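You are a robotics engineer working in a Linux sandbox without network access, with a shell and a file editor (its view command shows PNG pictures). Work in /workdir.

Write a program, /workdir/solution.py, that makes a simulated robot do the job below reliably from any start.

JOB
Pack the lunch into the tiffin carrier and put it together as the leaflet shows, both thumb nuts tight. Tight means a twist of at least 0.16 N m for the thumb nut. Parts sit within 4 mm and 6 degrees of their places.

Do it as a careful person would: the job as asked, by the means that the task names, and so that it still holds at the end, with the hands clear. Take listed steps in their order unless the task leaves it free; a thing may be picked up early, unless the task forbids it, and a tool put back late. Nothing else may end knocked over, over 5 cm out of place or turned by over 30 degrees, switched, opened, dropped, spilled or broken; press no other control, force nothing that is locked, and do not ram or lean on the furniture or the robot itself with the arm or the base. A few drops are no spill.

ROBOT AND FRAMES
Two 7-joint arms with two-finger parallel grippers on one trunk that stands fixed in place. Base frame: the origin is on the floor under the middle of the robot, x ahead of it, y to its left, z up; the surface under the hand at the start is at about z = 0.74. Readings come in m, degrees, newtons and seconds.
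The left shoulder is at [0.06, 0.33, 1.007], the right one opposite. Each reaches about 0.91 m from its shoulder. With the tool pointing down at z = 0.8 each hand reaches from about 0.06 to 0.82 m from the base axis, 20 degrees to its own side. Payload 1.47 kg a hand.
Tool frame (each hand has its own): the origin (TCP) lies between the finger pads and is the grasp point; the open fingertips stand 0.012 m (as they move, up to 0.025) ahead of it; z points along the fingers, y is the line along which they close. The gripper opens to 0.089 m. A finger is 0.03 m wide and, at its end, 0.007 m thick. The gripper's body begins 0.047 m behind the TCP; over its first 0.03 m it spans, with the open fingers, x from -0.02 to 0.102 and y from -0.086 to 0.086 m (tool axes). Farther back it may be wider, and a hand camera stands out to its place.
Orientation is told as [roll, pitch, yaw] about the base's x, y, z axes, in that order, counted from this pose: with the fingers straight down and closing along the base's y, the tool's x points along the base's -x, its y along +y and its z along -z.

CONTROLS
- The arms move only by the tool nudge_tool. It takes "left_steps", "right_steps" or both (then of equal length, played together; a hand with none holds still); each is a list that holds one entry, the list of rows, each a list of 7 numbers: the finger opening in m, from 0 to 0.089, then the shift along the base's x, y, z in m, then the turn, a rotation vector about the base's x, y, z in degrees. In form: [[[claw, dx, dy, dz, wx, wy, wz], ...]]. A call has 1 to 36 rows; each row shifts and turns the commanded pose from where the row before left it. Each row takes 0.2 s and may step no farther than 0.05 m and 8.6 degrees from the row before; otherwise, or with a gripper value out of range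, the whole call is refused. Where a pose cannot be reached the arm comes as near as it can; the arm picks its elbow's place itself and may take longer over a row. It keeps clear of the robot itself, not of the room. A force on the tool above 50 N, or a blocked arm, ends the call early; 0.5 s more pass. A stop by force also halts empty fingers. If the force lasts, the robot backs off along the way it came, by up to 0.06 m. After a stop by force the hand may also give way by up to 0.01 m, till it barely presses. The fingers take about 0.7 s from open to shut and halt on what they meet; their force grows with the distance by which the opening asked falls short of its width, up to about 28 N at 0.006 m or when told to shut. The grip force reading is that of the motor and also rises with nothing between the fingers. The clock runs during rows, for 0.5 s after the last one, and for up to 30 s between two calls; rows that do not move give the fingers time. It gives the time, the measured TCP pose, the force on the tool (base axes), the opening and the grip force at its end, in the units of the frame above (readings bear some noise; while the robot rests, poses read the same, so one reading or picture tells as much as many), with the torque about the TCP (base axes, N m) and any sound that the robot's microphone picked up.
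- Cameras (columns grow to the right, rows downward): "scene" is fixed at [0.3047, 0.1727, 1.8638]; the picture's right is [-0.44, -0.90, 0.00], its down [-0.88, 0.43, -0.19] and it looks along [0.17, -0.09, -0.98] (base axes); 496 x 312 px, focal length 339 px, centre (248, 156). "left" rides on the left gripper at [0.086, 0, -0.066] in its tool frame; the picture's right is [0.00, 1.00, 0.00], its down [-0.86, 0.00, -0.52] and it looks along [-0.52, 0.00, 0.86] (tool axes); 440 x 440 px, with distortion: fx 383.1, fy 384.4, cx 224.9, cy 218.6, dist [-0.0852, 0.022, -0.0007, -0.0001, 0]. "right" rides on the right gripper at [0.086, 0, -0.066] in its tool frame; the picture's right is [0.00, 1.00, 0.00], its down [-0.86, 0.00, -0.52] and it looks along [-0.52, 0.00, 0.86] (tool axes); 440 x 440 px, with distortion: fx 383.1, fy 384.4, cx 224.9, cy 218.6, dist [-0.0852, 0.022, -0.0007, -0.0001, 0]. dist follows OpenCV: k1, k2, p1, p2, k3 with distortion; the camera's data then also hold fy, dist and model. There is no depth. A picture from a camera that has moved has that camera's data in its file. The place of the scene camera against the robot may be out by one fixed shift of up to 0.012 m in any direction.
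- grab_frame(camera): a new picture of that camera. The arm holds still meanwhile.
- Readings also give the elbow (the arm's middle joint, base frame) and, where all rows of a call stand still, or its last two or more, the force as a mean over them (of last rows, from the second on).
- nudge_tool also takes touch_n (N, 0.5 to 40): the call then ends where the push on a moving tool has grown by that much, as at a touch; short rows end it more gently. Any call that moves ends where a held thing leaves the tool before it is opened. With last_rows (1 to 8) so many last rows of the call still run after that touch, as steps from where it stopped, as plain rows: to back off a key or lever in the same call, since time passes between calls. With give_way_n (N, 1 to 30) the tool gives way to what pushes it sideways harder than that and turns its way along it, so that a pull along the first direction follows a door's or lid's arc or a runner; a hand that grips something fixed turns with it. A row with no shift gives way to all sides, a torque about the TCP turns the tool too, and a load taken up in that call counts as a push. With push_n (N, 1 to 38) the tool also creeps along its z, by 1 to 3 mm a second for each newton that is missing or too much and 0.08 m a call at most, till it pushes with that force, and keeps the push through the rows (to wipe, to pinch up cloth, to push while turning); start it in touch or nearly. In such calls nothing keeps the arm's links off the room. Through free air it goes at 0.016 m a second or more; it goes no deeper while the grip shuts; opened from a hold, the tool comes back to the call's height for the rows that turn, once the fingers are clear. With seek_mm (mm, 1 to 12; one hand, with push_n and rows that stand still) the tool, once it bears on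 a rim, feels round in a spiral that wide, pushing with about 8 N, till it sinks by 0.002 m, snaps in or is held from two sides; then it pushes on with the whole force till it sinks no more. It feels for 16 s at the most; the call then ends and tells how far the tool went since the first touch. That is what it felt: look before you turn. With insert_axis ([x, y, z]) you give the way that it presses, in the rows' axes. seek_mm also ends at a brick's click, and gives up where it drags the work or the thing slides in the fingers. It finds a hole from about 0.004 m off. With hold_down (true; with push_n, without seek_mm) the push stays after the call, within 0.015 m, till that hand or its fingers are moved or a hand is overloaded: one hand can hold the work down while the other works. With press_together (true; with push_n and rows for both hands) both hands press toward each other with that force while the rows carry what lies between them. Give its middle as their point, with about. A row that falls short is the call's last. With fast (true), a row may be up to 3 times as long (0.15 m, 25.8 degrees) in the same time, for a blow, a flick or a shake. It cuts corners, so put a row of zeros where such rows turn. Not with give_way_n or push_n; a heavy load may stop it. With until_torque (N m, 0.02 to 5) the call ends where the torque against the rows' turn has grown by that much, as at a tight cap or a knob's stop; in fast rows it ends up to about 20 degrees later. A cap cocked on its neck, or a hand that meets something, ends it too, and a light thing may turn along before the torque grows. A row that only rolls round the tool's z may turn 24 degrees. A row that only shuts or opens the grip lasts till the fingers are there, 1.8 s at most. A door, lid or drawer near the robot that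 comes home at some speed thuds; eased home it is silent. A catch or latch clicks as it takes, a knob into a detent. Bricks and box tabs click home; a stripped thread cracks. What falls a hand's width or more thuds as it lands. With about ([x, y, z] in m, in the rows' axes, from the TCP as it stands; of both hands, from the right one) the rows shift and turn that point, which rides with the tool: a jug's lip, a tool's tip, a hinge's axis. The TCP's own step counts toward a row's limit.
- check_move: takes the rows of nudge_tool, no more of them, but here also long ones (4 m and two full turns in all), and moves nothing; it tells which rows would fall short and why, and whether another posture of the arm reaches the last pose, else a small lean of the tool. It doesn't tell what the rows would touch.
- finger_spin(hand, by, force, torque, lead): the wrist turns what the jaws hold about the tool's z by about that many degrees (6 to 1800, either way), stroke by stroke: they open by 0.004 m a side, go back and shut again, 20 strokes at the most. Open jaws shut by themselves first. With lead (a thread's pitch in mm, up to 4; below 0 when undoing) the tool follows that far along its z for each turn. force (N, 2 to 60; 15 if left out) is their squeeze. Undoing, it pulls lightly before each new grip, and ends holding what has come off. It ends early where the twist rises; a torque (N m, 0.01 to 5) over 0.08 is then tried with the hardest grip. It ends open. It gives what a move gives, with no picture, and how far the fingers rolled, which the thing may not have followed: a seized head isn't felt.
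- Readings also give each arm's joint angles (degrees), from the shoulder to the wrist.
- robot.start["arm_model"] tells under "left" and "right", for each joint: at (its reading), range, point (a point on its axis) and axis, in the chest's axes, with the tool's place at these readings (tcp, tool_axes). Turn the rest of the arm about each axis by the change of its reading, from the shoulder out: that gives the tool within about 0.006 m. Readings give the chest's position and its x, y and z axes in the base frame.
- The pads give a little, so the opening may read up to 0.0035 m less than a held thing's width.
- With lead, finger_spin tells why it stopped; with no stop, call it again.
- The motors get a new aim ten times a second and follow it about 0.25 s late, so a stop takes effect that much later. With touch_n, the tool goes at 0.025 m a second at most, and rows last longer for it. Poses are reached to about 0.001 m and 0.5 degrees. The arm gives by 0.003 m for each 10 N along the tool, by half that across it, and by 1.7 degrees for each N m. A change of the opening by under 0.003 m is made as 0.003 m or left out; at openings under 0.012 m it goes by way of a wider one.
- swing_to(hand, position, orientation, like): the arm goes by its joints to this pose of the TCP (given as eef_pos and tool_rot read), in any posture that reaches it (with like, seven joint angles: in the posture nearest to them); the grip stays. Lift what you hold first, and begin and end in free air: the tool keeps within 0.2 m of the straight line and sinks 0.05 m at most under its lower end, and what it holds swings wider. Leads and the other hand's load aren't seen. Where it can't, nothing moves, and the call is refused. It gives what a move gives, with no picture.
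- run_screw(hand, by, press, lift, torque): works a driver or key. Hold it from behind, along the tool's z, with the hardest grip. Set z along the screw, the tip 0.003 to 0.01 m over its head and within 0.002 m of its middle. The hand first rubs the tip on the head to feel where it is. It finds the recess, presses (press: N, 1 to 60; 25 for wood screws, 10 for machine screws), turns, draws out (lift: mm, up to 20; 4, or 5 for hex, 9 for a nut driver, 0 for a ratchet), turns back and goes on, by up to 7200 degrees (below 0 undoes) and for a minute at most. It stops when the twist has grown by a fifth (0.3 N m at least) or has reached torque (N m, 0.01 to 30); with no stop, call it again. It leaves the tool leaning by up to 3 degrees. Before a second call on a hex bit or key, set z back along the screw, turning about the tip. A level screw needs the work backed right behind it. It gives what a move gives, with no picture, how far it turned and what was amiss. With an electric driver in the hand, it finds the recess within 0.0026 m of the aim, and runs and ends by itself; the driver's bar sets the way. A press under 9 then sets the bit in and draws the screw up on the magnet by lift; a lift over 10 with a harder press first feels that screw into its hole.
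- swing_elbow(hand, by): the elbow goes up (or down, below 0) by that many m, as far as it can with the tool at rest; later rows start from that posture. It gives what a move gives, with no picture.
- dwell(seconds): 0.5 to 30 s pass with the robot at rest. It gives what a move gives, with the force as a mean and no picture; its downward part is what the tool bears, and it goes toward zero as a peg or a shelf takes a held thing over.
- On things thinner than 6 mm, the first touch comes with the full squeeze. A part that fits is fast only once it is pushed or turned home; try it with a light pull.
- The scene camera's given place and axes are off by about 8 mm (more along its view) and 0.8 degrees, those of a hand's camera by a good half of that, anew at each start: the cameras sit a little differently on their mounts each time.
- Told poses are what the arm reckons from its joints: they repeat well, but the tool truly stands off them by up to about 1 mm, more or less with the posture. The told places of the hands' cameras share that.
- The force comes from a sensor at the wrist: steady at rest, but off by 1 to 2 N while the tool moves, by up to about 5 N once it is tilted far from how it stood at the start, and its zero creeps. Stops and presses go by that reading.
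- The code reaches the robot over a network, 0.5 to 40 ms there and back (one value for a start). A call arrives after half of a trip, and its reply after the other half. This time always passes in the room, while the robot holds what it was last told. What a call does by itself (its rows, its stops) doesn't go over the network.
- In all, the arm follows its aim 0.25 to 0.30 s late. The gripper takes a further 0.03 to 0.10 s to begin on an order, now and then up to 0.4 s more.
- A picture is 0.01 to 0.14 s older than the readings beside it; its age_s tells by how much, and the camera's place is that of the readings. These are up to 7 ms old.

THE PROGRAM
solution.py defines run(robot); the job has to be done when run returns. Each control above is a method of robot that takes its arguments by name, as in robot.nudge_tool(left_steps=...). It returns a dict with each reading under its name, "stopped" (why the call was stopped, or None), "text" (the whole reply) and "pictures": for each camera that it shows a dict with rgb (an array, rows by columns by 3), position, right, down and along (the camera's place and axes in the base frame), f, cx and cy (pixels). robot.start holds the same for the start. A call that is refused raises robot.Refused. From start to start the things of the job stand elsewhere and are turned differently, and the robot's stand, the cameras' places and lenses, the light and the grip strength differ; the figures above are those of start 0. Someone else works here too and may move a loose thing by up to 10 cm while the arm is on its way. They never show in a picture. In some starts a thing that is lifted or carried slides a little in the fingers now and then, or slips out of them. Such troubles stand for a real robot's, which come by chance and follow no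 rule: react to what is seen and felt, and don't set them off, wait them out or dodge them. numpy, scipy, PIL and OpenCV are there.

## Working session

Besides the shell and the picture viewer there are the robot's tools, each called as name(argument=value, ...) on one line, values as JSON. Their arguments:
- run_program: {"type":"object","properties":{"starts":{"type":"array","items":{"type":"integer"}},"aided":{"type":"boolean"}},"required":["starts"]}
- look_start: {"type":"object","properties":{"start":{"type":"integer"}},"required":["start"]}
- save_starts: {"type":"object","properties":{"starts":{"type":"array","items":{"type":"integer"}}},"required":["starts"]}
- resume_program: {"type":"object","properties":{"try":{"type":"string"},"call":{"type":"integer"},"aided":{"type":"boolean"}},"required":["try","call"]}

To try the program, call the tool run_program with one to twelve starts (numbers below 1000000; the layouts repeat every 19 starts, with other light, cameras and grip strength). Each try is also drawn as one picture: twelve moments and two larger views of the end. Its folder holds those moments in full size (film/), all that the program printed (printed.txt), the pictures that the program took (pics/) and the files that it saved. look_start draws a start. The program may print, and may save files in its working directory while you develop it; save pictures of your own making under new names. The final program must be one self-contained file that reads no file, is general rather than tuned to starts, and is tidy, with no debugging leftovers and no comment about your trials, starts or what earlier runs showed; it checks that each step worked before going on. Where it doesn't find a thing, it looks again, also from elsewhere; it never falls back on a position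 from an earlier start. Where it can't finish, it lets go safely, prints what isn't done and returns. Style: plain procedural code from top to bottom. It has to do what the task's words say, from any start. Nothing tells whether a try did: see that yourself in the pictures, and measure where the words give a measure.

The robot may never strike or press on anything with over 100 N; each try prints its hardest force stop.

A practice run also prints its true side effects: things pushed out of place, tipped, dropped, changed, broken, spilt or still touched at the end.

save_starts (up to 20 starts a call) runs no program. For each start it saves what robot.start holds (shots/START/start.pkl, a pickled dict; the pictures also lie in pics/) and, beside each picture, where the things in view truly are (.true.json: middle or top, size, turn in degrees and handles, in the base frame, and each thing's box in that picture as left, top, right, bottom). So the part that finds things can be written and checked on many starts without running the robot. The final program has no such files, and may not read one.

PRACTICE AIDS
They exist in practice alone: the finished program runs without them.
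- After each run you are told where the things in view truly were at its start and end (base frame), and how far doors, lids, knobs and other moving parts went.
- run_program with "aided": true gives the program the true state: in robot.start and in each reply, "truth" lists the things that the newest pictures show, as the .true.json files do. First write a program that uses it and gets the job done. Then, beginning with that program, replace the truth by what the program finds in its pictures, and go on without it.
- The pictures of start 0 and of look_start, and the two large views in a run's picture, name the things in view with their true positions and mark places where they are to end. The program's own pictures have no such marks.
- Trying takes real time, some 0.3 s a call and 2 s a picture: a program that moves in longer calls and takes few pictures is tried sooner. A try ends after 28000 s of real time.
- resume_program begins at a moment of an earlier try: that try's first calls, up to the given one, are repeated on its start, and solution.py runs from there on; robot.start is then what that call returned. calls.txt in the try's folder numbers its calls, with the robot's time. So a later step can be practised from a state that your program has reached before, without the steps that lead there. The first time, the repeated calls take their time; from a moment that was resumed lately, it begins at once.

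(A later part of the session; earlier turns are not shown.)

```bash
cd /workdir; cat src/g_job.py
```

```text
# ---------------------------------------------------------------- putting parts in

HOPS = [(0, 0, 0)] + [hop for size in (1, 2) for hop in (
    *[(*point[:2], 0) for point in ring(0.0012 * size, 0, 6)], (0, 0.0006 * size, 0.45 * size), (0, -0.0006 * size, 0.45 * size),
    (0, 0.0006 * size, -0.45 * size), (0, -0.0006 * size, -0.45 * size))]
HOLE_HEIGHT = {"tier": 0.036, "handle": 0.0, "nut": 0.0}
SIDEWAYS = {"parcel": 0.0285, "pot": 0.028, "nut": ROD_OFFSET}
PARCEL_ROLL = shift(z=0.0165) @ turn(x=7) @ shift(z=-0.014)  # lets the camera's strut pass the rod
SNUG, TIGHT, FIRM = 0.06, 0.18, 0.23  # N m
NUT_GRIP_HEIGHT = 0.029
NUT_FLIP = shift(z=0.0184) @ turn(x=180)  # turns a nut over and leaves its wheel in place


def seats(name):
    """The free places for a part, in the frame's axes."""
    kind = kind_of(name)
    taken = [seat[:3, 3] for other, seat in STATE["packed"].items() if kind_of(other) == kind and kind in SIDEWAYS]
    places = [turn(z=angle) @ shift(SIDEWAYS.get(kind, 0.0), 0, SEATS[name]) for angle in (0, 180)]
    places = [place for place in places if all(length(place[:3, 3] - spot) > 0.03 for spot in taken)]
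    return [place @ turn(z=angle) for place in places for angle in (range(0, 360, 30) if kind in ("lid", "nut") else (0,))]


def best_seat(hold):
    """The place that the hand serves most easily with this grip, or None."""
    options = []
    for seat in seats(hold["name"]):
        pose = PLACES["frame"] @ seat @ hold["grip"]
        if reachable(hold["hand"], pose) and reachable(hold["hand"], shift(z=max(0.0, carry_height(hold) - pose[2, 3])) @ pose):
            options.append((abs(posture(hold["hand"], pose)[0][6]) + 300 * length((pose[:3, 3] - PLACES[hold["name"]][:3, 3])[:2]), seat))
    return min(options, key=lambda option: option[0])[1] if options else None


def leads_on(name, rest):
    """True if a part that is set down in a pose can be taken from there to its seat, or to be tipped up."""
    settled = rest if fallen(rest) else resting(name, footing(name, *middle(name, rest)[:2]), turn(z=heading_of(rest[:3, 0])))
    present, PLACES[name] = PLACES[name], settled
    useful = any(hold["use"] == "tip" or hold["use"] == "fit" and best_seat(hold) is not None for hold in holds(name, HANDS))
    PLACES[name] = present
    return useful


def plan(name, hands, keep_clear=None):
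    """A way to take a part and where to bring it: to its seat if one grip serves for that, else to a free spot."""
    options = holds(name, hands)
    for hold in options if keep_clear is None else ():
        seat = best_seat(hold) if hold["use"] == "fit" else None
        if seat is not None:
            return hold, seat, None
    for hold in options[:12]:
        rests = free_rests(hold, np.vstack([PLACES["frame"][:3, 3], *([] if keep_clear is None else [keep_clear])]))
        for first in rests:
            return hold, None, next((rest for rest in itertools.chain([first], rests) if keep_clear is not None or leads_on(name, rest)), first)
    return None


def look_and_plan(name, keep_clear=None):
    """Plans from the near views of the hand that is to take a part; returns the plan and the views."""
    rough = plan(name, HANDS, keep_clear)
    if not rough and keep_clear is None:
        clear_round(name)
        rough = plan(name, HANDS)
    first = rough[0]["hand"] if rough else HANDS[int(PLACES[name][1, 3] < 0.05)]
    for hand in (first, other(first)):
        if keep_clear is None:
            measure_carrier(hand)
        views = look_at(hand, name)
        way = plan(name, (hand,), keep_clear)
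        if way:
            return *way, views
    raise Setback(f"there is no way to take the {name}")


def carrier_seen(hold, view):
    """How well the carrier shows at its place, beside the held part."""
    hidden = outline_mask(view, apply(view["tool"] @ inverse(hold["grip"]), SHAPES[kind_of(hold["name"])]))
    views = [{**view, "free": view["free"] & (hidden == 0)}]
    return max(edge_score(views, pose, edges_of("frame", pose), 2.0)
               for pose in (PLACES["frame"], fit_part("frame", views, PLACES["frame"], LEVEL / 5, (7, 4))))


def aimed_at_rod(view, goal):
    """A nut's goal moved onto the end of its rod as a near view shows it."""
    start, spread = shift(*goal[:2, 3], PLACES["frame"][2, 3]), np.array([0.002, 0.002, 0.0002, 0, 0, 0])
    pose = fit_edges([view], start, stacked(ROD_END, SLEEVE), spread, (6, 4))
    pose = fit_edges([view], pose, ROD_END, spread / 3, (3, 2.5, 2))
    return shift(*(pose - start)[:2, 3]) @ goal if edge_score([view], pose, ROD_END, 1.0) > 0.4 else goal


def upside_down(hold, view):
    """True if a held nut shows its collar on top."""
    pose = view["tool"] @ inverse(hold["grip"])
    upright, overturned = (match("nut", [view], fit_part("nut", [view], start, FREE / 4, (6, 4, 3))) for start in (pose, pose @ NUT_FLIP))
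    return overturned > upright


def bring_over(hold, goal):
    """Carries a part to above its place and checks there how it is held and where the carrier stands; returns the goal."""
    pose = goal @ hold["grip"]
    travel(hold["hand"], shift(z=max(0.0, carry_height(hold) - pose[2, 3])) @ pose, carry_height(hold))
    view = measure_hold(hold)
    if carrier_seen(hold, view) < 0.45:
        raise Setback("the carrier has moved")
    if kind_of(hold["name"]) != "nut":
        return goal
    if upside_down(hold, view):
        raise Setback(f"the {hold['name']} is upside down")
    return aimed_at_rod(view, goal)


def thread_on(hold, goal):
    """Brings the holes of a part onto the rods, trying round about if it stands on their tips."""
    hand = hold["hand"]
    entry = shift(z=ROD_TOP - SEATS[hold["name"]] - HOLE_HEIGHT[kind_of(hold["name"])] + 0.005)
    for x, y, angle in [hop for hop in HOPS if not hop[2] or kind_of(hold["name"]) != "nut"]:
        settle(hand, entry @ goal @ shift(x, y) @ turn(z=angle) @ hold["grip"])
        if lower(hand, 0.0105) < 0.002:
            return
        move(hand, shift(z=0.007) @ tool_pose(hand))
        measure_hold(hold)
    raise Setback(f"the {hold['name']} does not go onto the rods")


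def height_left(hold, goal):
    return tool_pose(hold["hand"])[2, 3] - (goal @ hold["grip"])[2, 3]


def slide_home(hold, goal):
    """Lowers a part onto its seat; where it catches on the way, the hand gives way to the side."""
    hand = hold["hand"]
    for x, y, _ in HOPS[:7]:
        move(hand, shift(x / 2, y / 2) @ tool_pose(hand))
        lower(hand, height_left(hold, goal) + 0.003, 5)
        if height_left(hold, goal) > 0.0015:
            measure_hold(hold)
        if height_left(hold, goal) < 0.0025:
            return
        move(hand, shift(-x / 2, -y / 2, 0.002) @ tool_pose(hand))
    raise Setback(f"the {hold['name']} does not go down onto its seat")


def lay_in(hold, goal):
    """Lays food or the lid in from above."""
    name, hand = hold["name"], hold["hand"]
    settle(hand, shift(z=max(0.02, 0.95 - (goal @ hold["grip"])[2, 3])) @ goal @ hold["grip"])
    if name == "lid":
        slide_home(hold, goal)
    elif lower(hand, height_left(hold, goal) + 0.002 * (kind_of(name) == "pot")) > 0.014:
        raise Setback(f"the {name} does not go into its tier")


def run_down(hand):
    """Spins the nut between the fingers until it is snug."""
    for _ in range(5):
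        stopped = command("finger_spin", hand=hand, by=1800, lead=1.0, torque=SNUG, force=15)
        STATE["opening"][hand] = gap(hand)
        if stopped:
            break
    if "torque asked for" not in str(stopped):
        raise Setback(f"the nut did not come snug: {stopped}")


def leave_nut(hand):
    set_opening(hand, 0.034)
    move(hand, shift(z=0.03) @ tool_pose(hand), step=0.01)
    rise(hand)
    set_opening(hand, IDLE_OPENING)


def spin_home(name, hand):
    """Runs a nut down to its seat. The first one is eased off again, since alone it would lever the stack up."""
    run_down(hand)
    if name == "nut 1":
        set_opening(hand, 0.0)
        move(hand, tool_pose(hand) @ turn(z=-70))
    leave_nut(hand)


def screw_on(hold, goal):
    hand = hold["hand"]
    lower(hand, height_left(hold, goal) - 0.003, 2.5)
    set_opening(hand, 0.03)
    STATE["hold"] = None
    nut = tool_pose(hand) @ inverse(hold["grip"])
    settle(hand, tool(nut[:3, 3] + NUT_GRIP_HEIGHT * UP, heading_of(tool_pose(hand)[:3, 0])))
    spin_home(hold["name"], hand)


def fit_packed(name, views):
    """The pose that the pictures show for a packed part, and how well it fits."""
    views = prepared(name, views, middle(name, PLACES[name]))
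    starts = [shift(z=higher) @ PLACES[name] for higher in ((0, 0.007) if kind_of(name) == "nut" else (0,))]
    poses = [fit_part(name, views, start, LEVEL if kind_of(name) in SOFT else FREE, (8, 6, 4, 3, 2.5)) for start in starts]
    return max(((pose, match(name, views, pose)) for pose in poses), key=lambda fit: fit[1])


def on_both_rods(views):
    """False if the carrier's fit has followed a part that has missed one of the rods."""
    rods = carrier_edges((), 0.155)
    return min(edge_score(views, PLACES["frame"], rods[side * rods[:, 0] > 0], 2.0) for side in (1, -1)) > 0.22


def sits(name, views):
    pose, score = fit_packed(name, views)
    miss = inverse(PLACES[name]) @ pose
    turned = 0 if kind_of(name) in ROUND else abs(heading_of(miss[:3, 0]))
    weights = (1, 1, 0.3 if kind_of(name) == "nut" and miss[2, 3] > 0 else 1.6)  # a high nut has yet to be run down
    placed = length(miss[:3, 3] * weights) < 0.004 and max(turned, tilt_of(miss)) < (6 if kind_of(name) in SMALL else 2.5)
    return score > 0.35 and placed and genuine(name, views, pose) and (kind_of(name) not in ("tier", "handle") or on_both_rods(views))


def confirm(name, seat, hand):
    """Checks in new pictures whether a part sits at its place, and if so notes it as packed."""
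    before, STATE["packed"][name] = dict(PLACES), seat
    try:
        if sits(name, measure_carrier(hand)):
            return True
    except Setback as setback:
        print(f"No view of the {name} at its place: {setback}.")
    del STATE["packed"][name]
    PLACES.update(before)
    return False


def install(name):
    """Brings a part to its place in the carrier, by way of a free spot if it needs another grip."""
    if name in STATE["brought"] and confirm(name, *STATE["brought"][name]):
        if kind_of(name) == "nut":
            spin_home(name, reach_nut(name))
        return
    if not STATE["packed"]:
        stand_frame()
    for _ in range(8):
        hold, seat, rest, views = look_and_plan(name)
        if not take(hold, views):
            continue
        if seat is None:
            put_down(hold, rest)
            continue
        STATE["brought"][name] = seat, hold["hand"]
        goal = bring_over(hold, PLACES["frame"] @ seat @ (PARCEL_ROLL if kind_of(name) == "parcel" else np.eye(4)))
        if kind_of(name) in HOLE_HEIGHT:
            thread_on(hold, goal)
        if kind_of(name) == "nut":
            screw_on(hold, goal)
        else:
            (slide_home if kind_of(name) in HOLE_HEIGHT else lay_in)(hold, goal)
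            let_go(hold, goal)
        if not confirm(name, seat, hold["hand"]):
            raise Setback(f"the {name} does not sit at its place")
        return
    raise Setback(f"the {name} could not be taken in a useful way")


def turning_grip(name):
    """The hand and the heading with which a nut on its rod is turned most easily."""
    options = []
    for hand, heading in itertools.product(HANDS, range(0, 360, 15)):
        pose = tool(PLACES[name][:3, 3] + NUT_GRIP_HEIGHT * UP, heading)
        if reachable(hand, pose) and reachable(hand, shift(z=0.05) @ pose):
            joints, span = posture(hand, pose)
            options.append((abs(joints[6]) / 900 + span, hand, heading))
    if not options:
        raise Setback(f"the {name} is out of reach")
    return min(options)[1:]


def twist(hand):
    return STATE["reading"][hand + "_moment"][2]


def stroke(hand):
    """Turns the nut between the open fingers on in short steps; returns the greatest twist that it withstood at rest."""
    start, zero, twists = tool_pose(hand), twist(hand), [0.0]
    set_opening(hand, 0.0)
    while len(twists) <= 20 and twists[-1] < FIRM:
        play(hand, [np.r_[0, 0, 0, 0, 0, -2.5], np.zeros(6), np.zeros(6)])
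        twists.append(twist(hand) - zero)
    set_opening(hand, 0.034)
    settle(hand, start)
    return max(twists)


def reach_nut(name):
    """Brings open fingers round a nut on its rod; returns the hand."""
    hand, heading = turning_grip(name)
    pose, score = fit_packed(name, measure_carrier(hand))
    if score < 0.35:
        raise Setback(f"the {name} is not on its rod")
    grasp = tool((*pose[:2, 3], max(PLACES[name][2, 3], pose[2, 3] - 0.001) + NUT_GRIP_HEIGHT), heading)
    travel(hand, shift(z=0.03) @ grasp)
    set_opening(hand, 0.036)
    reach_for(name, hand, grasp, 0.003)
    settle(hand, grasp)
    return hand


def tighten(name):
    hand = reach_nut(name)
    heading = heading_of(tool_pose(hand)[:3, 0])
    for _ in range(8):
        withstood = stroke(hand)
        if withstood >= TIGHT and tool_pose(hand)[2, 3] < PLACES[name][2, 3] + NUT_GRIP_HEIGHT + 0.003:
            leave_nut(hand)
            return
        if withstood < SNUG:
            run_down(hand)
            settle(hand, tool(tool_pose(hand)[:3, 3], heading))
    raise Setback(f"the {name} does not come tight on its seat")


# ---------------------------------------------------------------- making room

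def workable(pose):
    """True if both hands can serve a carrier that stands at this pose."""
    return all(reachable(hand, tool(apply(pose, np.array([side * ROD_OFFSET, 0, 0.26])), heading_of(side * pose[:3, 0])))
               and reachable(hand, tool(pose[:3, 3] + 0.29 * UP, heading_of(pose[:3, 0]) + 90 * side + 90))
               for hand in HANDS for side in (1, -1))


def stands_level(pose):
    foot = apply(pose, SHAPES["frame"][:64])
    margin = 0.0 if pose is PLACES["frame"] else 0.008
    return tilt_of(pose) < 1 and np.ptp(np.r_[table_height(foot, margin), table_height(foot[:48], -0.02)]) == 0


def in_the_way(spot):
    return [name for name in SEATS if distance_to(spot[None], cloud_of(name))[0] < (0.09 if kind_of(name) in ("tier", "lid") else 0.11)]


def work_place():
    """Where the carrier is best put together: within the reach of both hands, with as little as may be to move for it."""
    options = []
    poses = [PLACES["frame"]] + [shift(*spot) @ turn(z=90 + np.clip(350 * spot[1], -35, 35)) for spot in level_spots(0.07)]
    for pose in poses:
        reach = max(length((pose[:3, 3] - SHOULDER[hand])[:2]) for hand in HANDS)
        if reach < 0.68 and stands_level(pose):
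            moves = sum(1 if kind_of(name) in SMALL else 2.5 for name in in_the_way(pose[:3, 3]))
            options.append((moves + (pose is not PLACES["frame"]) + 20 * max(0, reach - 0.57) + 9 * (not workable(pose)), pose))
    return min(options, key=lambda option: option[0])[1]


def set_aside(name, spot):
    for _ in range(5):
        if name not in in_the_way(spot):
            return
        hold, _, rest, views = look_and_plan(name, spot)
        if take(hold, views):
            put_down(hold, rest)
    raise Setback(f"the {name} is still in the way")


def clear_round(name):
    """Sets aside the nearest loose part beside a part that can be taken."""
    own, spot = cloud_of(name), middle(name, PLACES[name])
    near = sorted((distance_to(cloud_of(other), own).min(), other) for other in SEATS if other != name and other not in STATE["packed"])
    for distance, neighbour in near:
        if distance < 0.06 and plan(neighbour, HANDS, spot):
            hold, _, rest, views = look_and_plan(neighbour, spot)
            if take(hold, views):
                put_down(hold, rest)
            return


def frame_move(goal):
    """A grip on a rod with which the frame can be brought to a pose, and that pose (or the same turned about)."""
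    cloud = obstacles("frame")
    options = [(hold["cost"] + effort(hold["hand"], end @ hold["grip"], 0.024, cloud), hold, end)
               for hold in holds("frame", HANDS) for end in (goal, goal @ turn(z=180))
               if np.ptp([posture(hold["hand"], pose @ hold["grip"])[0][6] for pose in (hold["part"], end)]) < 150]
    cost, hold, end = min(options, key=lambda option: option[0], default=(np.inf, None, None))
    if cost == np.inf:
        raise Setback("there is no way to move the frame")
    return hold, end


def stand_frame():
    """Stands the frame where both hands can work on it, with room round it."""
    goal = work_place()
    moving = goal is not PLACES["frame"]
    for name in in_the_way(goal[:3, 3]):
        set_aside(name, goal[:3, 3])
    if moving:
        views = look_at(frame_move(goal)[0]["hand"], "frame")
        hold, end = frame_move(goal)
        if not take(hold, views):
            raise Setback("the frame has moved")
        put_down(hold, end)


# ---------------------------------------------------------------- the job

def free_hands():
    """Sets down what is held, and lifts both hands clear."""
    hold = STATE["hold"]
    if hold:
        try:
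            put_down(hold, hold["part"] if hold["name"] == "frame" else next(free_rests(hold, PLACES["frame"][None, :3, 3]), hold["part"]))
        except Setback:
            STATE["hold"] = None
            lower(hold["hand"], (tool_pose(hold["hand"]) @ inverse(hold["grip"]))[2, 3] - TABLE)
    STATE["hold"] = None
    for hand in HANDS:
        set_opening(hand, min(IDLE_OPENING, max(gap(hand) + 0.006, 0.015)))
        rise(hand)
        set_opening(hand, IDLE_OPENING)


def take_stock():
    views = survey()
    map_table(views)
    if STATE["packed"]:
        find_carrier(views, TABLE_AREA)
    find_loose_parts(views)


def persist(step, *arguments):
    """Does a step; after a setback it frees the hands, looks round and tries again."""
    for attempt in range(8):
        try:
            if attempt:
                free_hands()
            if attempt and step is not explore:
                take_stock()
            return step(*arguments)
        except Setback as setback:
            print(f"Setback: {setback}.")
    raise Setback(f"gave up after {attempt + 1} attempts")


def run(robot):
    STATE.update(robot=robot, reading=robot.start)
    for hand in HANDS:
        set_opening(hand, IDLE_OPENING)
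    try:
        persist(explore)
        for name in SEATS:
            persist(install, name)
        for name in ("nut 1", "nut 2") * 2:
            persist(tighten, name)
        print("The carrier is packed and both nuts are tight.")
    except Setback as setback:
        print(f"Not done ({setback}):", ", ".join([name for name in SEATS if name not in STATE["packed"]] + ["tightening the nuts"]))
    try:
        free_hands()
        for hand in HANDS:
            park(hand)
    except Setback as setback:
        print(f"The hands are not parked: {setback}.")
```

```bash
cd /workdir; cat lg.sh; cat src/z_debug.py; cat runs/056_start94/printed.txt | tail -30
```

```text
#!/bin/bash
# lg.sh RUN FROM TO : compact log between two calls
awk -v a=$2 -v b=$3 '$1>=a && $1<=b' /workdir/runs/$1/dbg.txt | grep -v " carrier \| seen \|  wall\|== inst" | sed -E 's/^ *([0-9]+) +[0-9]+s +/\1 /; s/ +/ /g; s/\[ /[/g; s/stopped in //; s/; the commanded.*//; s/ \[[-0-9., ]*\] \[[-0-9., ]*\]$//' | cut -c1-140


# ======== debug wrapper (development only)
import pickle, time, traceback
NAMES={'tiffin frame':'frame','green tier':'green tier','yellow tier':'yellow tier','pink tier':'pink tier','sticky rice parcel':'parcel','dressing pot':'red pot','peanut pot':'blue pot','noodle salad helping':'noodles','tiffin lid':'lid','carrying handle':'handle','thumb nut':'nut'}
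LOG=[]; TAG=['']; NCALL=[0]
_print=print; OUT=open('dbg.txt','w')
def say(*a): _print('%4d %4.0fs'%(NCALL[0],STATE['reading']['time_s']),*a,file=OUT,flush=True)
def print(*a): say('**',*a); _print(NCALL[0],str(a[0])[:70] if len(a)<2 else ' '.join(a)[:110])
def versus(name,pose):
    ts=[t for l in LOG[-3:][::-1] for t in l['truth'] or [] if NAMES.get(t['name'])==sort_of(name)]
    if not ts: return 'at %s y%.0f t%.0f'%(middle(name,pose).round(3),heading_of(pose[:3,0]),tilt_of(pose))
    c=middle(name,pose); t=min(ts,key=lambda t:round(length(c-t['centre']),2))
    return 'at %s err %s y%.1f t%.0f/%d'%(c.round(3),((c-t['centre'])*1000).round(1),0 if kind_of(name) in ROUND else (heading_of(pose[:3,0])-t['yaw']+90)%180-90,tilt_of(pose),t['tilt'])
_command=command
def command(name,**a):
    NCALL[0]+=1; before=STATE['reading']
    try: s=_command(name,**a)
    except Setback as e:
        if 'refused' in str(e): NCALL[0]-=1; say('  refused',name,a)
        raise
    if s and not ('touch_n' in a and 'changed by as' in s): say('  stop',name,s[:150])
    if s and 'blocked' in s:
        for r in (before,STATE['reading']): say('   ',*[r[h+k] for h in HANDS if h in s for k in('_joint angles','_elbow','_eef_pos','_tool_rot')])
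        say('   ',str(a)[:300])
    if name=='finger_spin': h=a['hand']; say('  spin',a['torque'],STATE['reading'].get('fingers rolled'),STATE['reading'].get('strokes'),STATE['reading'][h+'_eef_pos'],STATE['reading'][h+'_moment'],STATE['reading'][h+'_ft_force'])
    return s
def take_picture(hand):
    play(hand,[np.zeros(6)]); NCALL[0]+=1
    r=STATE['robot'].grab_frame(camera=hand); pic=dict(r['pictures'][hand]); view=make_view(hand,pic,tool_pose(hand),gap(hand))
    cv2.imwrite('d%03d.png'%len(LOG),pic.pop('rgb')[...,::-1])
    LOG.append(dict(tag=TAG[0],hand=hand,pic=pic,tool=tool_pose(hand),gap=gap(hand),truth=r.get('truth'),call=NCALL[0],state=pickle.dumps(({k:v for k,v in STATE.items() if k not in('robot','reading','fixtures')},PLACES))))
    return view
def wrap(fname,after=None,tag=None):
    f=globals()[fname]
    def g(*a,**k):
        old=TAG[0]
        if tag: TAG[0]=tag(*a)
        try: r=f(*a,**k)
        finally: TAG[0]=old
        if after: after(r,*a)
        return r
    globals()[fname]=g
def keep(label):
    pickle.dump(({k:v for k,v in STATE.items() if k not in('robot','reading')},PLACES),open('state_%04d.pkl'%NCALL[0],'wb')); pickle.dump(LOG,open('log.pkl','wb')); say('==',label)
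def stock(r,*a):
    for n,p in PLACES.items():
        if n in STATE['packed']: continue
        ts=[t for l in LOG[-40:] for t in l['truth'] or [] if NAMES.get(t['name'])==sort_of(n)]
        if ts:
            t=min(ts,key=lambda t:length(middle(n,p)-t['centre'])); e=middle(n,p)-t['centre']
            if length(e)>0.003 or abs(tilt_of(p)-t['tilt'])>5: say('  survey',n,(e*1000).round(),round(tilt_of(p)),t['tilt'])
    say('  wall %.3f'%STATE['wall'],'missing',[n for n in SEARCH_ORDER if n not in PLACES])
wrap('survey',tag=lambda *a:'survey'); wrap('calibrate',tag=lambda *a:'cal')
wrap('fit_mount',lambda r,h,*a:say('mount',h,(STATE['mount'][h]*np.r_[[1000]*3,[1]*5]).round(2),'%.2f'%r))
wrap('find_loose_parts',stock)
wrap('look_at',lambda r,h,n:say('look',h,n,versus(n,PLACES[n])),lambda h,n:'look '+n)
wrap('measure_carrier',lambda r,h:say('carrier',h,len(LOG),PLACES['frame'][:3,3].round(4),'%.2f'%heading_of(PLACES['frame'][:3,0]),'m%.2f/%.2f'%(match('frame',r,PLACES['frame']),edge_score(r,PLACES['frame'],carrier_edges((),.11),1.)),versus('frame',PLACES['frame']).split('err')[-1]),lambda h:'carrier')
wrap('take',lambda r,hold,v:say('take',hold['hand'],hold['name'],hold['use'],r,'c%.2f'%hold['cost'],versus(hold['name'],hold['part']),'gap',gap(hold['hand']),STATE['reading'][hold['hand']+'_grip_force']),lambda hold,v:'hover '+hold['name'])
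_measure_hold=measure_hold
def measure_hold(hold):
    TAG[0]='held '+hold['name']; g=hold['grip']; r=_measure_hold(hold); d=inverse(g)@hold['grip']; p=LOG[-1]['tool']@inverse(hold['grip']); dp=inverse(LOG[-1]['tool']@inverse(g))@p
    say('held',len(LOG)-1,'moved',(dp[:3,3]*1000).round(1),Rotation.from_matrix(dp[:3,:3]).as_rotvec(degrees=True).round(1),'m%.2f'%edge_score([r],p,HELD_EDGES.get(kind_of(hold['name']),RIM),1.),versus(hold['name'],p).split('err')[-1]); return r
_edge_score=edge_score
def edge_score(*a): STATE['dbg']=_edge_score(*a); return STATE['dbg']
wrap('lower',lambda r,h,d,*a:say('  lower %.1f left %.1f'%(d*1000,r*1000),'z',STATE['reading'][h+'_eef_pos'][2],STATE['reading'][h+'_ft_force'],STATE['reading'][h+'_moment']))
_check_hold=check_hold
def check_hold(hold):
    try: _check_hold(hold)
    except Setback: say('  gap',gap(hold['hand']),STATE['reading'][hold['hand']+'_grip_force'],'asked',STATE['opening'][hold['hand']]); raise
_still=still_there
def still_there(n,V):
    r=_still(n,V); p=fit_part(n,V,PLACES[n],FREE/4,(8,6,4,3)) if V else PLACES[n]; v=versus(n,PLACES[n])
    say('  near',n,r,len(LOG)-1,'m%.2f'%(match(n,V,p) if V else -1),'d%.1f'%(1e3*length(middle(n,p)-middle(n,PLACES[n])))); return r
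def nut_angles(hand):
    take_picture(hand); T={t['name']+str(round(t['centre'][1],1)):t for t in LOG[-1]['truth'] or [] if t['name'] in('thumb nut','carrying handle')}
    f=[t['yaw'] for t in T.values() if 'handle' in t['name']]
    return [round((t['yaw']-f[0])%360) for t in sorted(T.values(),key=lambda t:t['centre'][1]) if 'nut' in t['name']]+f if f else ''
wrap('stroke',lambda r,h:say('  stroke',h,'%.2f'%r,nut_angles(h)))
wrap('carrier_seen',lambda r,h,v:say('  seen %.2f'%r))
wrap('aimed_at_rod',lambda r,v,g:say('  rod',((r-g)[:2,3]*1e3).round(1),'m%.2f'%STATE['dbg']))
wrap('put_down',lambda r,hold,g:say('put',hold['name'],g[:3,3].round(3)))
_confirm=confirm; _fit_packed=fit_packed
def fit_packed(*a): STATE['dbgp'],STATE['dbg']=_fit_packed(*a); return STATE['dbgp'],STATE['dbg']
STATE['dbgp']=np.eye(4)
def confirm(n,s,h):
    try: return _confirm(n,s,h)
    finally: m=inverse(PLACES['frame']@s)@STATE['dbgp']; say('confirm',n,'m%.2f'%STATE['dbg'],'fit',(m[:3,3]*1e3).round(1),'%.0f t%.0f'%(heading_of(m[:3,0]),tilt_of(m)),'seat',versus(n,PLACES['frame']@s).split('err')[-1])
_persist=persist
def persist(step,*a):
    if RESUME and (step.__name__=='explore' or step.__name__=='install' and a[0] in STATE['packed']) and step.__name__ not in RESUME[1:]: return
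    keep(step.__name__+str(a)); return _persist(step,*a)
RESUME=PRELUDE=None
_run=run
def run(robot):
    t0=time.time()
    if RESUME:
        s,p=pickle.loads(RESUME[0]); STATE.update(s); PLACES.update(p)
    try:
        if PRELUDE: STATE.update(robot=robot,reading=robot.start,hold=None); STATE['opening']={h:gap(h) for h in HANDS}; PRELUDE()
        _run(robot)
    except Exception: say(traceback.format_exc()); _print(traceback.format_exc()[-120:])
    finally: keep('end %.0f s real, %.0f s cpu'%(time.time()-t0,time.process_time()))
147 Setback: the noodles slipped out of the fingers.
232 Setback: the noodles is not held as it should be.
317 Setback: the noodles slipped out of the fingers.
396 Setback: the noodles slipped out of the fingers.
481 Setback: the noodles is not held as it should be.
1148 Setback: the noodles is not held as it should be.
1858 The carrier is packed and both nuts are tight.
```

```bash
cd /workdir; ./lg.sh 056_start94 100 620 | grep -i -B1 -A1 "noodles\|gap" | head -70; echo; ./lg.sh 056_start94 1080 1300 | grep -i "noodles\|gap"; for s in 84 86; do echo $s; ./lg.sh 056_start$s 0 3000 | grep -i "noodles\| gap "| grep -v "take.*\(tier\|parcel\|pot\|nut\|lid\|handle\|frame\)"; done; grep -h "take.*noodles" runs/056_*/dbg.txt | sed 's/at .*gap/gap/'
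```

```text
119 mount right [1.4 1.92 -2.1 0.04 -0.19 0.43 0.03 -0.15] 1.00
128 look right noodles at [0.57 -0.016 0.765] err [-0.1 -0.5 0. ] y-3.0 t0/0
136 near noodles True 32 m1.12 d0.5
147 ** Setback: the noodles slipped out of the fingers.
201 look right noodles at [0.569 -0.015 0.765] err [0.4 0.1 0. ] y-2.4 t0/0
209 near noodles True 49 m1.09 d0.4
232 gap 0.0521 0.1 asked 0.052
232 ** Setback: the noodles is not held as it should be.
237 gap 0.0521 0.0 asked 0.052
238 lower 95.2 left 35.6 z 0.8039
292 look right noodles at [0.508 -0.029 0.765] err [0.3 0.8 0. ] y-3.7 t0/0
300 near noodles True 66 m1.11 d0.0
317 ** Setback: the noodles slipped out of the fingers.
371 look right noodles at [0.506 -0.032 0.765] err [-0.5 -0.6 0. ] y-3.4 t0/0
379 near noodles True 83 m1.12 d0.5
396 ** Setback: the noodles slipped out of the fingers.
450 look right noodles at [0.505 -0.032 0.765] err [-0.2 -1.3 0. ] y-2.9 t0/0
458 near noodles True 100 m1.12 d0.4
481 gap 0.0521 0.0 asked 0.052
481 ** Setback: the noodles is not held as it should be.
486 gap 0.0521 0.0 asked 0.052
487 lower 94.0 left 34.5 z 0.8039
541 look right noodles at [0.503 -0.03 0.765] err [0.7 -0.2 0. ] y0.8 t0/0
549 near noodles True 117 m1.14 d0.5
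565 stop nudge_tool row 2 (right hand): the held thing left the tool
582 take right noodles fit True c0.06 at [0.501 -0.03 0.765] err [-0.5 -0.2 0. ] y-2.6 t0/0 gap 0.0505 2.7
589 held 118 moved [-0. 0. 0.] [0. -0. 0.] m0.00 [-0.4 -0.4 0.4] y-0.1 t0/0
597 lower 25.0 left 0.6 z 0.7693
604 put noodles [0.576 -0.35 0.74 ]
614 look left frame at [0.633 0.172 0.838] err [-0.2 0.8 0.2] y-0.0 t0/0

1112 look right noodles at [0.575 -0.35 0.755] err [-1.4 -0.6 0. ] y-4.1 t0/0
1120 near noodles True 208 m1.17 d2.9
1148 gap 0.0509 0.1 asked 0.051
1148 ** Setback: the noodles is not held as it should be.
1153 gap 0.0509 0.0 asked 0.051
1217 look right noodles at [0.575 -0.354 0.755] err [0.5 -0.8 0. ] y-1.7 t0/0
1225 near noodles True 228 m1.17 d2.6
1254 take right noodles fit True c0.01 at [0.574 -0.353 0.755] err [0.2 -0.2 0. ] y-3.3 t0/0 gap 0.0502 2.8
1282 confirm noodles m1.07 fit [0.5 0.3 0. ] -2 t0 seat [-0.1 -1.3 0. ] y-0.2 t0/0
84
866 look left noodles at [0.502 0.005 0.765] err [0.9 -0.1 0. ] y-4.1 t0/0
874 near noodles True 170 m1.05 d4.1
896 gap 0.0512 0.1 asked 0.051
896 ** Setback: the noodles is not held as it should be.
901 gap 0.0512 0.1 asked 0.051
966 look left noodles at [0.503 0.005 0.765] err [0.3 0.1 0. ] y-3.1 t0/0
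974 near noodles True 190 m1.05 d2.2
989 take left noodles move True c0.72 at [0.503 0.005 0.765] err [0.2 0. 0. ] y-4.1 t0/0 gap 0.0499 3.5
1010 put noodles [0.4 -0.046 0.75 ]
1025 look left noodles at [0.4 -0.046 0.765] err [0.8 -0.8 0. ] y-0.3 t0/0
1033 near noodles True 198 m1.15 d0.3
1068 take left noodles fit True c0.01 at [0.401 -0.046 0.765] err [1.5 -1.5 0. ] y-0.6 t0/0 gap 0.0486 1.5
1097 confirm noodles m0.91 fit [-3.7 -0. 0. ] 2 t0 seat [0.4 -1.6 0. ] y-0.6 t0/0
86
712 look left noodles at [0.522 -0.084 0.765] err [0.5 -0. 0. ] y-2.0 t0/0
720 near noodles True 133 m1.14 d2.1
743 gap 0.0516 0.0 asked 0.052
743 ** Setback: the noodles is not held as it should be.
748 gap 0.0516 0.1 asked 0.052
813 look left noodles at [0.525 -0.083 0.765] err [0.5 0.4 0. ] y0.1 t0/0
821 near noodles True 153 m1.12 d3.1
844 gap 0.0516 0.0 asked 0.052
844 ** Setback: the noodles is not held as it should be.
849 gap 0.0516 0.1 asked 0.052
914 look left noodles at [0.525 -0.083 0.765] err [0.4 -0.8 0. ] y0.1 t0/0
922 near noodles True 173 m1.13 d2.2
946 take left noodles fit True c0.07 at [0.525 -0.082 0.765] err [0.2 -0.3 0. ] y-2.6 t0/0 gap 0.0513 1.3
971 confirm noodles m1.04 fit [0. -0.9 0. ] -0 t0 seat [1.1 0.6 0. ] y0.2 t0/0
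1044 1313s take right noodles fit True c0.09 gap 0.0504 1.2
 691  870s take right noodles fit True c0.09 gap 0.0493 1.4
 689  873s take right noodles fit True c0.07 gap 0.0514 2.7
 989 1243s take left noodles move True c0.72 gap 0.0499 3.5
1068 1332s take left noodles fit True c0.01 gap 0.0486 1.5
 761  979s take right noodles fit True c0.10 gap 0.0512 2.1
 946 1191s take left noodles fit True c0.07 gap 0.0513 1.3
 707  919s take right noodles fit False c0.05 gap 0.0712 0.0
 747  968s take right noodles fit True c0.24 gap 0.0512 2.6
 219  272s take right noodles fit True c0.07 gap 0.0505 2.2
 801  998s take right noodles fit True c0.01 gap 0.0498 4.7
 915 1223s take right noodles fit True c0.09 gap 0.0508 3.4
 869 1084s take left noodles fit True c0.05 gap 0.0507 2.9
 582  812s take right noodles fit True c0.06 gap 0.0505 2.7
1254 1705s take right noodles fit True c0.01 gap 0.0502 2.8
```

```bash
cd /workdir; ls runs/056_start94 | grep -v "^d[0-9]\|state_"; sed -n 135,150p runs/056_start94/calls.txt | cut -c1-250
```

```text
calls.txt
dbg.txt
film
film.png
log.pkl
pics
printed.txt
solution.py
135 186.3 s nudge_tool
136 186.3 s grab_frame
137 193.4 s nudge_tool
138 194.4 s nudge_tool
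139 195.2 s nudge_tool
140 196.4 s nudge_tool
141 197.6 s nudge_tool
142 198.3 s nudge_tool
143 199.1 s nudge_tool
144 199.9 s nudge_tool
145 201.1 s nudge_tool
146 202.3 s nudge_tool
147 203.2 s nudge_tool
148 204.2 s nudge_tool
149 205.2 s nudge_tool
150 206.2 s nudge_tool
```

```bash
cd /workdir; grep -h "take.*noodles.*True" runs/04[79]_*/dbg.txt runs/056_*/dbg.txt runs/032_*/dbg.txt | sed -E 's/^ *[0-9]+ +[0-9]+s //; s/at \[[^]]*\]//; s/ +/ /g' | cut -c1-100 | head -60; for r in 050 051 052 053 054 055; do for d in runs/${r}_*; do echo $d; cat $d/printed.txt | cut -c1-150 | head -14; done; done
```

```text
take right noodles fit True c0.38 err [-0.5 0.3 0. ] y-3.6 t0/0 gap 0.0508 3.7
take right noodles fit True c0.09 err [-0.9 -0.6 0. ] y-0.7 t0/0 gap 0.0508 3.3
take right noodles fit True c0.08 err [-0.8 -0.5 0. ] y-0.2 t0/0 gap 0.0505 3.8
take right noodles fit True c0.09 err [ 1.4 -1.9 0. ] y0.8 t0/0 gap 0.05 5.2
take right noodles fit True c0.09 err [ 1.2 -2. 0. ] y1.7 t0/0 gap 0.05 5.4
take left noodles fit True c0.06 err [ 0.2 -0.3 0. ] y-2.2 t0/0 gap 0.0504 3.6
take right noodles fit True c0.05 err [ 2.2 -1.5 0. ] y0.5 t0/0 gap 0.0499 5.6
take left noodles fit True c0.07 err [-0.3 -1.5 0. ] y-0.1 t0/0 gap 0.0508 3.8
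take left noodles fit True c0.05 err [-1.4 -0.4 0. ] y-0.5 t0/0 gap 0.0504 4.9
take left noodles fit True c0.05 err [-0.3 -0.4 0. ] y4.0 t0/0 gap 0.0504 3.4
take right noodles fit True c0.09 err [-0.7 -0.2 0. ] y-0.4 t0/0 gap 0.0504 3.0
take right noodles move True c0.59 err [ 0.2 -2.1 0. ] y0.2 t0/0 gap 0.0509 4.3
take right noodles fit True c0.01 err [-0.2 -0.6 0. ] y-4.1 t0/0 gap 0.0506 5.1
take left noodles fit True c0.07 err [-0.2 -1.9 0. ] y-0.1 t0/0 gap 0.0504 5.3
take left noodles fit True c0.01 err [-0. 0.8 0. ] y-4.7 t0/0 gap 0.0504 5.0
take right noodles fit True c0.38 err [ 0.2 -0.3 0. ] y-1.7 t0/0 gap 0.0507 3.7
take right noodles fit True c0.03 err [-0.3 0.3 0. ] y-2.7 t0/0 gap 0.0508 3.4
take right noodles fit True c0.09 err [-0.2 0.2 0. ] y-2.6 t0/0 gap 0.0459 4.0
take left noodles fit True c0.06 err [0.1 0.8 0. ] y-1.4 t0/0 gap 0.0503 3.2
take right noodles fit True c0.08 err [-1.1 0.8 0. ] y-3.5 t0/0 gap 0.0512 6.2
take right noodles fit True c0.02 err [1.6 0.3 0. ] y1.0 t0/0 gap 0.0507 4.3
take right noodles fit True c0.09 err [-1. 0.4 0. ] y-1.7 t0/0 gap 0.0504 4.2
take right noodles fit True c0.09 err [-0.3 -0.7 0. ] y-0.1 t0/0 gap 0.0504 1.2
take right noodles fit True c0.09 err [0.1 0. 0. ] y-2.1 t0/0 gap 0.0493 1.4
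take right noodles fit True c0.07 err [-0.4 0.4 0. ] y-3.8 t0/0 gap 0.0514 2.7
take left noodles move True c0.72 err [0.2 0. 0. ] y-4.1 t0/0 gap 0.0499 3.5
take left noodles fit True c0.01 err [ 1.5 -1.5 0. ] y-0.6 t0/0 gap 0.0486 1.5
take right noodles fit True c0.10 err [-0.6 -0.6 0. ] y0.8 t0/0 gap 0.0512 2.1
take left noodles fit True c0.07 err [ 0.2 -0.3 0. ] y-2.6 t0/0 gap 0.0513 1.3
take right noodles fit True c0.24 err [-0.2 -1.7 0. ] y-1.9 t0/0 gap 0.0512 2.6
take right noodles fit True c0.07 err [-1.4 -0. 0. ] y-2.5 t0/0 gap 0.0505 2.2
take right noodles fit True c0.01 err [-1.2 -0.2 0. ] y-4.0 t0/0 gap 0.0498 4.7
take right noodles fit True c0.09 err [0.8 0.2 0. ] y0.5 t0/0 gap 0.0508 3.4
take left noodles fit True c0.05 err [ 0.1 -0.5 0. ] y3.7 t0/0 gap 0.0507 2.9
take right noodles fit True c0.06 err [-0.5 -0.2 0. ] y-2.6 t0/0 gap 0.0505 2.7
take right noodles fit True c0.01 err [ 0.2 -0.2 0. ] y-3.3 t0/0 gap 0.0502 2.8
take right noodles fit True c0.07 err [-1.2 -0.4 0. ] y-2.9 t0/0 gap 0.0503 4.0
take right noodles fit True c0.01 err [-0. -0.5 0. ] y-2.7 t0/0 gap 0.0499 3.8
take right noodles fit True c0.09 err [-0.2 0.8 0. ] y-2.2 t0/0 gap 0.0504 6.2
take right noodles fit True c0.38 err [-0.6 -0.7 0. ] y-2.0 t0/0 gap 0.0504 4.8
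take left noodles fit True c0.05 err [ 0. -0.4 0. ] y3.2 t0/0 gap 0.0504 4.4
take right noodles fit True c0.09 err [0.5 0.8 0. ] y-0.9 t0/0 gap 0.0507 3.7
take left noodles fit True c0.27 err [ 0.8 -1.3 0. ] y1.0 t0/0 gap 0.0504 3.5
take left noodles fit True c0.07 err [1. 1.1 0. ] y-0.4 t0/0 gap 0.0506 3.9
take left noodles fit True c0.01 err [2.2 2.8 0. ] y-0.2 t0/0 gap 0.0506 4.4
runs/050_start78
[0.4699, -0.1667, 0.7795]
0.052 0.0512 2.8 [-0.3, 0.4, 0.8] 
0.052 0.0512 3.5 [-0.3, 0.5, 0.8] 
0.051 0.0515 1.7 [-0.3, 0.4, 0.5] 
0.051 0.0515 1.3 [-0.3, 0.3, 0.5] 
0.0505 0.0507 0.0 [-0.2, 0.4, 0.1] LEFT
0.0505 0.0507 0.4 [-0.1, 0.5, 0.0] 
0.05 0.0504 1.0 [-0.3, 0.4, 0.4] 
0.05 0.0504 1.5 [-0.3, 0.4, 0.4] 
0.0495 0.0501 1.8 [-0.3, 0.4, 0.7] 
0.0495 0.0501 1.7 [-0.4, 0.3, 0.7] 
0.049 0.0487 0.1 [-0.2, 0.5, 0.2] LEFT
0.049 0.0493 0.4 [0.0, 0.3, 0.2] 
0.07 0.07 0.1 [-0.2, 0.4, 0.3] 
runs/051_start78
[{'name': 'noodle salad helping', 'centre': [0.47, -0.165, 0.765], 'size': [0.088, 0.053, 0.03], 'yaw': 90.0, 'tilt': 0, 'foot_top_z': [0.75, 0.78]}]
59.0:58.8/0.1 55.1:54.9/0.0 52.0:52.1/0.0 52.0:52.1/0.1
58.0:58.0/0.0 54.1:54.0/0.1 51.0:50.7/0.1 51.0:50.7/0.0
57.5:58.0/0.0 53.6:54.0/0.1 50.5:50.1/0.1 50.5:50.1/0.1
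57.0:56.8/0.0 53.1:52.9/0.0 50.0:50.1/0.1 50.0:50.1/0.0
56.5:56.8/0.1 52.6:52.9/0.0 49.5:50.1/0.0 49.5:50.1/0.1
56.0:56.0/0.1 52.1:52.1/0.1 49.0:48.7/0.0 49.0:48.7/0.1
runs/052_start78
54:54.0/0.3 54:54.0/0.1 54:54.0/0.5
53:53.2/0.5 53:53.2/0.5 53:53.2/0.6
52:51.2/3.4 52:51.2/3.0 52:51.2/2.6
52:52.4/0.6 52:52.4/1.1 52:52.4/1.0
53:53.2/0.1 53:53.2/0.1 53:53.2/0.1
51:50.7/3.1 51:50.7/2.1 51:50.7/2.9
51:51.5/1.3 51:51.5/1.8 51:51.5/1.4
52:52.9/0.5 52:52.9/0.7 52:52.9/0.6
51:51.2/2.1 51:51.2/1.8 51:51.2/1.9
None [-0.3, 0.3, -0.6] 1.3
[{'name': 'noodle salad helping', 'centre': [0.469, -0.165, 0.774], 'size': [0.088, 0.053, 0.03], 'yaw': 87.0, 'tilt': 0, 'foot_top_z': [0.759, 0.789]
runs/053_start75
[0.5697, -0.0158, 0.7789] 0.0708
53:52.8/0.1 53:52.8/0.0 | 52:52.3/0.8 52:52.3/0.8 | 52:52.3/0.7 52:52.3/0.9 | 51:51.6/2.1 51:51.6/2.5 | 51:51.6/1.5 LEFT 51:51.6/2.1 | 50:50.9/4.1 50:
runs/054_start78
50:50.1/0.1/0.4 LEFT 50:50.1/0.9/0.4 50:50.1/0.1/0.0 50:50.1/0.1/0.3 50:50.1/0.3/0.6
50:50.1/0.1/0.3 50:50.1/0.0/0.3 50:50.1/0.0/0.1 50:50.1/0.0/0.2 50:50.1/0.0/0.4
50:50.1/0.0/0.4 50:50.1/0.0/0.4 50:50.1/0.1/0.2 50:50.1/0.0/0.2 50:50.1/0.1/0.2
50:50.1/0.1/0.1 50:50.1/0.1/0.1 50:50.1/0.0/0.1 50:50.1/0.0/0.3 50:50.4/0.3/-0.2
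runs/055_start75
51:53.5/0.0/-0.3 LEFT 51:51.1/3.0/0.2 [([0.57, -0.015, 0.765], 89.0, 0)] 51:51.1/2.1/-0.9 [([0.57, -0.015, 0.871], 89.0, 0)]
51:51.1/1.8/-0.6 [([0.57, -0.014, 0.87], 89.0, 0)] 51:51.1/2.1/-0.5
52:52.3/0.6/-0.1 52:52.3/0.7/0.0 [([0.571, -0.015, 0.765], 90.0, 0)] 52:52.1/0.0/-0.1 [([0.569, -0.015, 0.765], 89.0, 0)]
52:52.1/0.1/-0.1 [([0.569, -0.015, 0.765], 89.0, 0)] 52:52.3/0.3/0.6
```

```bash
cd /workdir; grep -n "noodles" src/[b-e]*.py | cut -c1-200; grep -n "def strand" -A32 src/d_find.py
```

```text
src/c_edges.py:42:    """One turn of the noodles' oval nest, where its surface slopes by some degrees."""
src/c_edges.py:63:    "noodles": stacked(*[strand_edges(radius, 0.03, 0) for radius in np.linspace(0.004, 0.021, 9)], strand_edges(0.023, 0.027, 45),
src/c_edges.py:227:    """How well the line directions in some views follow the strands of the noodles; about 1 at the best."""
src/c_edges.py:230:        _, pixels, across, _ = visible_edges(view, pose, EDGES["noodles"])
src/c_edges.py:245:    if name == "noodles":
src/d_find.py:90:    "parcel": spot_marks("leaf", 0.02, 0.024, 0.04), "noodles": spot_marks("strands", 0.025, 0.028, 0.052),
src/d_find.py:107:SOFT = ("parcel", "noodles")
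src/d_find.py:111:SMALL = ("parcel", "pot", "nut", "noodles")
src/d_find.py:138:    return [{**view, "image": line_directions(view) if name == "noodles" else leaf_image(view, point)} for view in views]
src/d_find.py:142:    if name == "noodles":
src/d_find.py:155:    if name == "noodles":
src/e_look.py:9:SEARCH_ORDER = ("green tier", "pink tier", "yellow tier", "lid", "frame", "handle", "noodles",
35:def stranded(view, distance):
36-    """Mask of areas that are pale and full of fine lines."""
37-    pixel = distance / view["focal"][0]
38-    grey = cv2.GaussianBlur(view["image"][..., 1], (0, 0), 0.7)
39-    lines = cv2.morphologyEx(grey, cv2.MORPH_BLACKHAT, disc(0.002 / pixel + 1)) > 0.0045 / distance * grey + 0.8
40-    closed = cv2.morphologyEx(lines.astype(np.uint8), cv2.MORPH_CLOSE, disc(0.005 / pixel))
41-    closed &= cv2.morphologyEx(coloured(view, "straw").astype(np.uint8), cv2.MORPH_CLOSE, disc(0.004 / pixel))
42-    return cv2.morphologyEx(closed, cv2.MORPH_OPEN, disc(0.011 / pixel)) > 0
43-
44-
45-def mask_of(view, colour, point):
46-    """Soft mask of a colour, or of strands at about the distance of a point."""
47-    mask = stranded(view, length(view["camera"][:3, 3] - point)) if colour == "strands" else coloured(view, colour)
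48-    return cv2.GaussianBlur(mask.astype(np.float32), (0, 0), 1.0)
49-
50-
51-def ground_grid(low, high):
52-    return np.dstack(np.meshgrid(np.arange(low[0], high[0], CELL), np.arange(low[1], high[1], CELL), indexing="ij"))
53-
54-
55-def edge_directions(image):
56-    """Per cell a complex number: its size tells how clear an edge is, its angle is twice that of the edge's normal."""
57-    slope = cv2.Sobel(image, -1, 0, 1) + 1j * cv2.Sobel(image, -1, 1, 0)
58-    return (slope ** 2).sum(axis=2) / ((np.abs(slope) ** 2).sum(axis=2) + 90 ** 2)
59-
60-
61-def mosaic(views, feature, grid, z):
62-    """Mean over the views of a colour, or of the edge directions, as seen on the level z."""
63-    points = np.c_[grid.reshape(-1, 2), np.full(grid[..., 0].size, z)]
64-    total, count = 0.0, 0.2
65-    for view in views:
66-        pixels = project(view, points).reshape(grid.shape)
67-        free = sample(view["free"], pixels)
```

```bash
cd /workdir; for r in 050_start78 052_start78 053_start75 054_start78 055_start75; do echo "## $r"; awk '/^def run\(robot\)/{n=NR} {l[NR]=$0} END{for(i=n;i<=NR;i++)print l[i]}' runs/$r/solution.py | cut -c1-220 | head -16; done; cat runs/053_start75/printed.txt
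```

```text
## 050_start78
def run(robot):
    def go(*ops):
        r=robot.nudge_tool(right_steps=[[[o,0,0,0,0,0,0] for o in ops]])
        print(ops[-1],r['right_finger_gap'],r['right_grip_force'],r['right_ft_force'],'LEFT' if r['stopped'] else '')
    print(robot.start['right_eef_pos'])
    for target in (0.052,0.051,0.0505,0.05,0.0495,0.049):
        robot.nudge_tool(right_steps=[[[target+0.007,0,0,0,0,0,0]]*2])
        robot.nudge_tool(right_steps=[[[target+0.0031,0,0,0,0,0,0]]*2])
        go(target,target); go(target)
    go(0.07,0.07)
## 052_start78
def run(robot):
    def go(*ops):
        r=robot.nudge_tool(right_steps=[[[o,0,0,0,0,0,0] for o in ops]])
        return '%.0f:%.1f/%.1f%s'%(ops[-1]*1e3,r['right_finger_gap']*1e3,r['right_grip_force'],' LEFT' if r['stopped'] else '')
    for target in (0.054,0.053,0.052,0.052,0.053,0.051,0.051,0.052,0.051):
        go(*[target+0.007]*2); print(go(target,target),go(target),go(*[target]*15))
    r=robot.nudge_tool(right_steps=[[[target,0,0,0.003,0,0,0]]*3+[[target,0,0,0,0,0,0]]*10]); print(r['stopped'],r['right_ft_force'],r['right_grip_force'])
    print([t for t in robot.grab_frame(camera='right')['truth'] if 'noodle' in t['name']])
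    r=robot.nudge_tool(right_steps=[[[target,0,0,-0.003,0,0,0]]*3])
    go(0.07,0.07)
## 053_start75
def run(robot):
    h='left'
    def go(*ops):
        r=robot.nudge_tool(**{h+'_steps':[[[o,0,0,0,0,0,0] for o in ops]]})
        return '%.0f:%.1f/%.1f%s'%(ops[-1]*1e3,r[h+'_finger_gap']*1e3,r[h+'_grip_force'],' LEFT' if r['stopped'] else '')
    print(robot.start[h+'_eef_pos'],robot.start[h+'_finger_gap'])
    for target in (0.053,0.052,0.052,0.051,0.051,0.05,0.05,0.049,0.049,0.049,0.05,0.051,0.052):
        go(*[target+0.007]*2); print(go(target,target),go(*[target]*5),end=' | ')
    go(0.07,0.07)
## 054_start78
def run(robot):
    h='right'
    def go(*ops,dz=0):
        r=robot.nudge_tool(**{h+'_steps':[[[o,0,0,dz,0,0,0] for o in ops]]})
        return '%.0f:%.1f/%.1f/%.1f%s'%(ops[-1]*1e3,r[h+'_finger_gap']*1e3,r[h+'_grip_force'],r[h+'_ft_force'][2],' LEFT' if r['stopped'] else '')
    for target in (0.05,)*4:
        go(0.071,0.071); go(0.053,0.053); print(go(target,target),go(*[target]*5),go(*[target]*3,dz=0.03),go(target,target),go(*[target]*30,dz=-0.003))
    go(0.07,0.07)
## 055_start75
def run(robot):
    h='left'
    def go(*ops,d=(0,0,0,0,0,0)):
        r=robot.nudge_tool(**{h+'_steps':[[[o,*d] for o in ops]]})
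        return '%.0f:%.1f/%.1f/%.1f%s'%(ops[-1]*1e3,r[h+'_finger_gap']*1e3,r[h+'_grip_force'],r[h+'_ft_force'][2],' LEFT' if r['stopped'] else '')
    def see():
        r=robot.grab_frame(camera=h); return [(t['centre'],t['yaw'],t['tilt']) for t in r['truth'] if 'noodle' in t['name']]
    for t in (0.051,0.052):
        go(0.071,0.071); go(0.057,0.057); print(go(t,t),go(*[t]*5),see(),go(*[t]*3,d=(0,0,.035,0,0,0)),see())
        for s in (1,-1,1,-1): go(*[t]*2,d=(0,.05*s,0,0,0,8*s))
        go(*[t]*36); go(*[t]*36)
        print(go(t,t),see(),go(*[t]*35,d=(0,0,-0.003,0,0,0)))
    go(0.07,0.07)
[0.5697, -0.0158, 0.7789] 0.0708
53:52.8/0.1 53:52.8/0.0 | 52:52.3/0.8 52:52.3/0.8 | 52:52.3/0.7 52:52.3/0.9 | 51:51.6/2.1 51:51.6/2.5 | 51:51.6/1.5 LEFT 51:51.6/2.1 | 50:50.9/4.1 50:50.9/3.8 | 50:50.9/3.6 50:50.9/3.0 | 49:50.4/4.5 49:50.9/4.9 | 49:50.9/3.9 49:50.4/4.0 | 49:49.9/5.1 LEFT 49:49.9/4.1 | 50:50.4/1.5 50:50.4/2.0 | 51:50.9/1.3 51:50.9/1.6 | 52:52.1/0.0 52:52.1/0.1 | 
```

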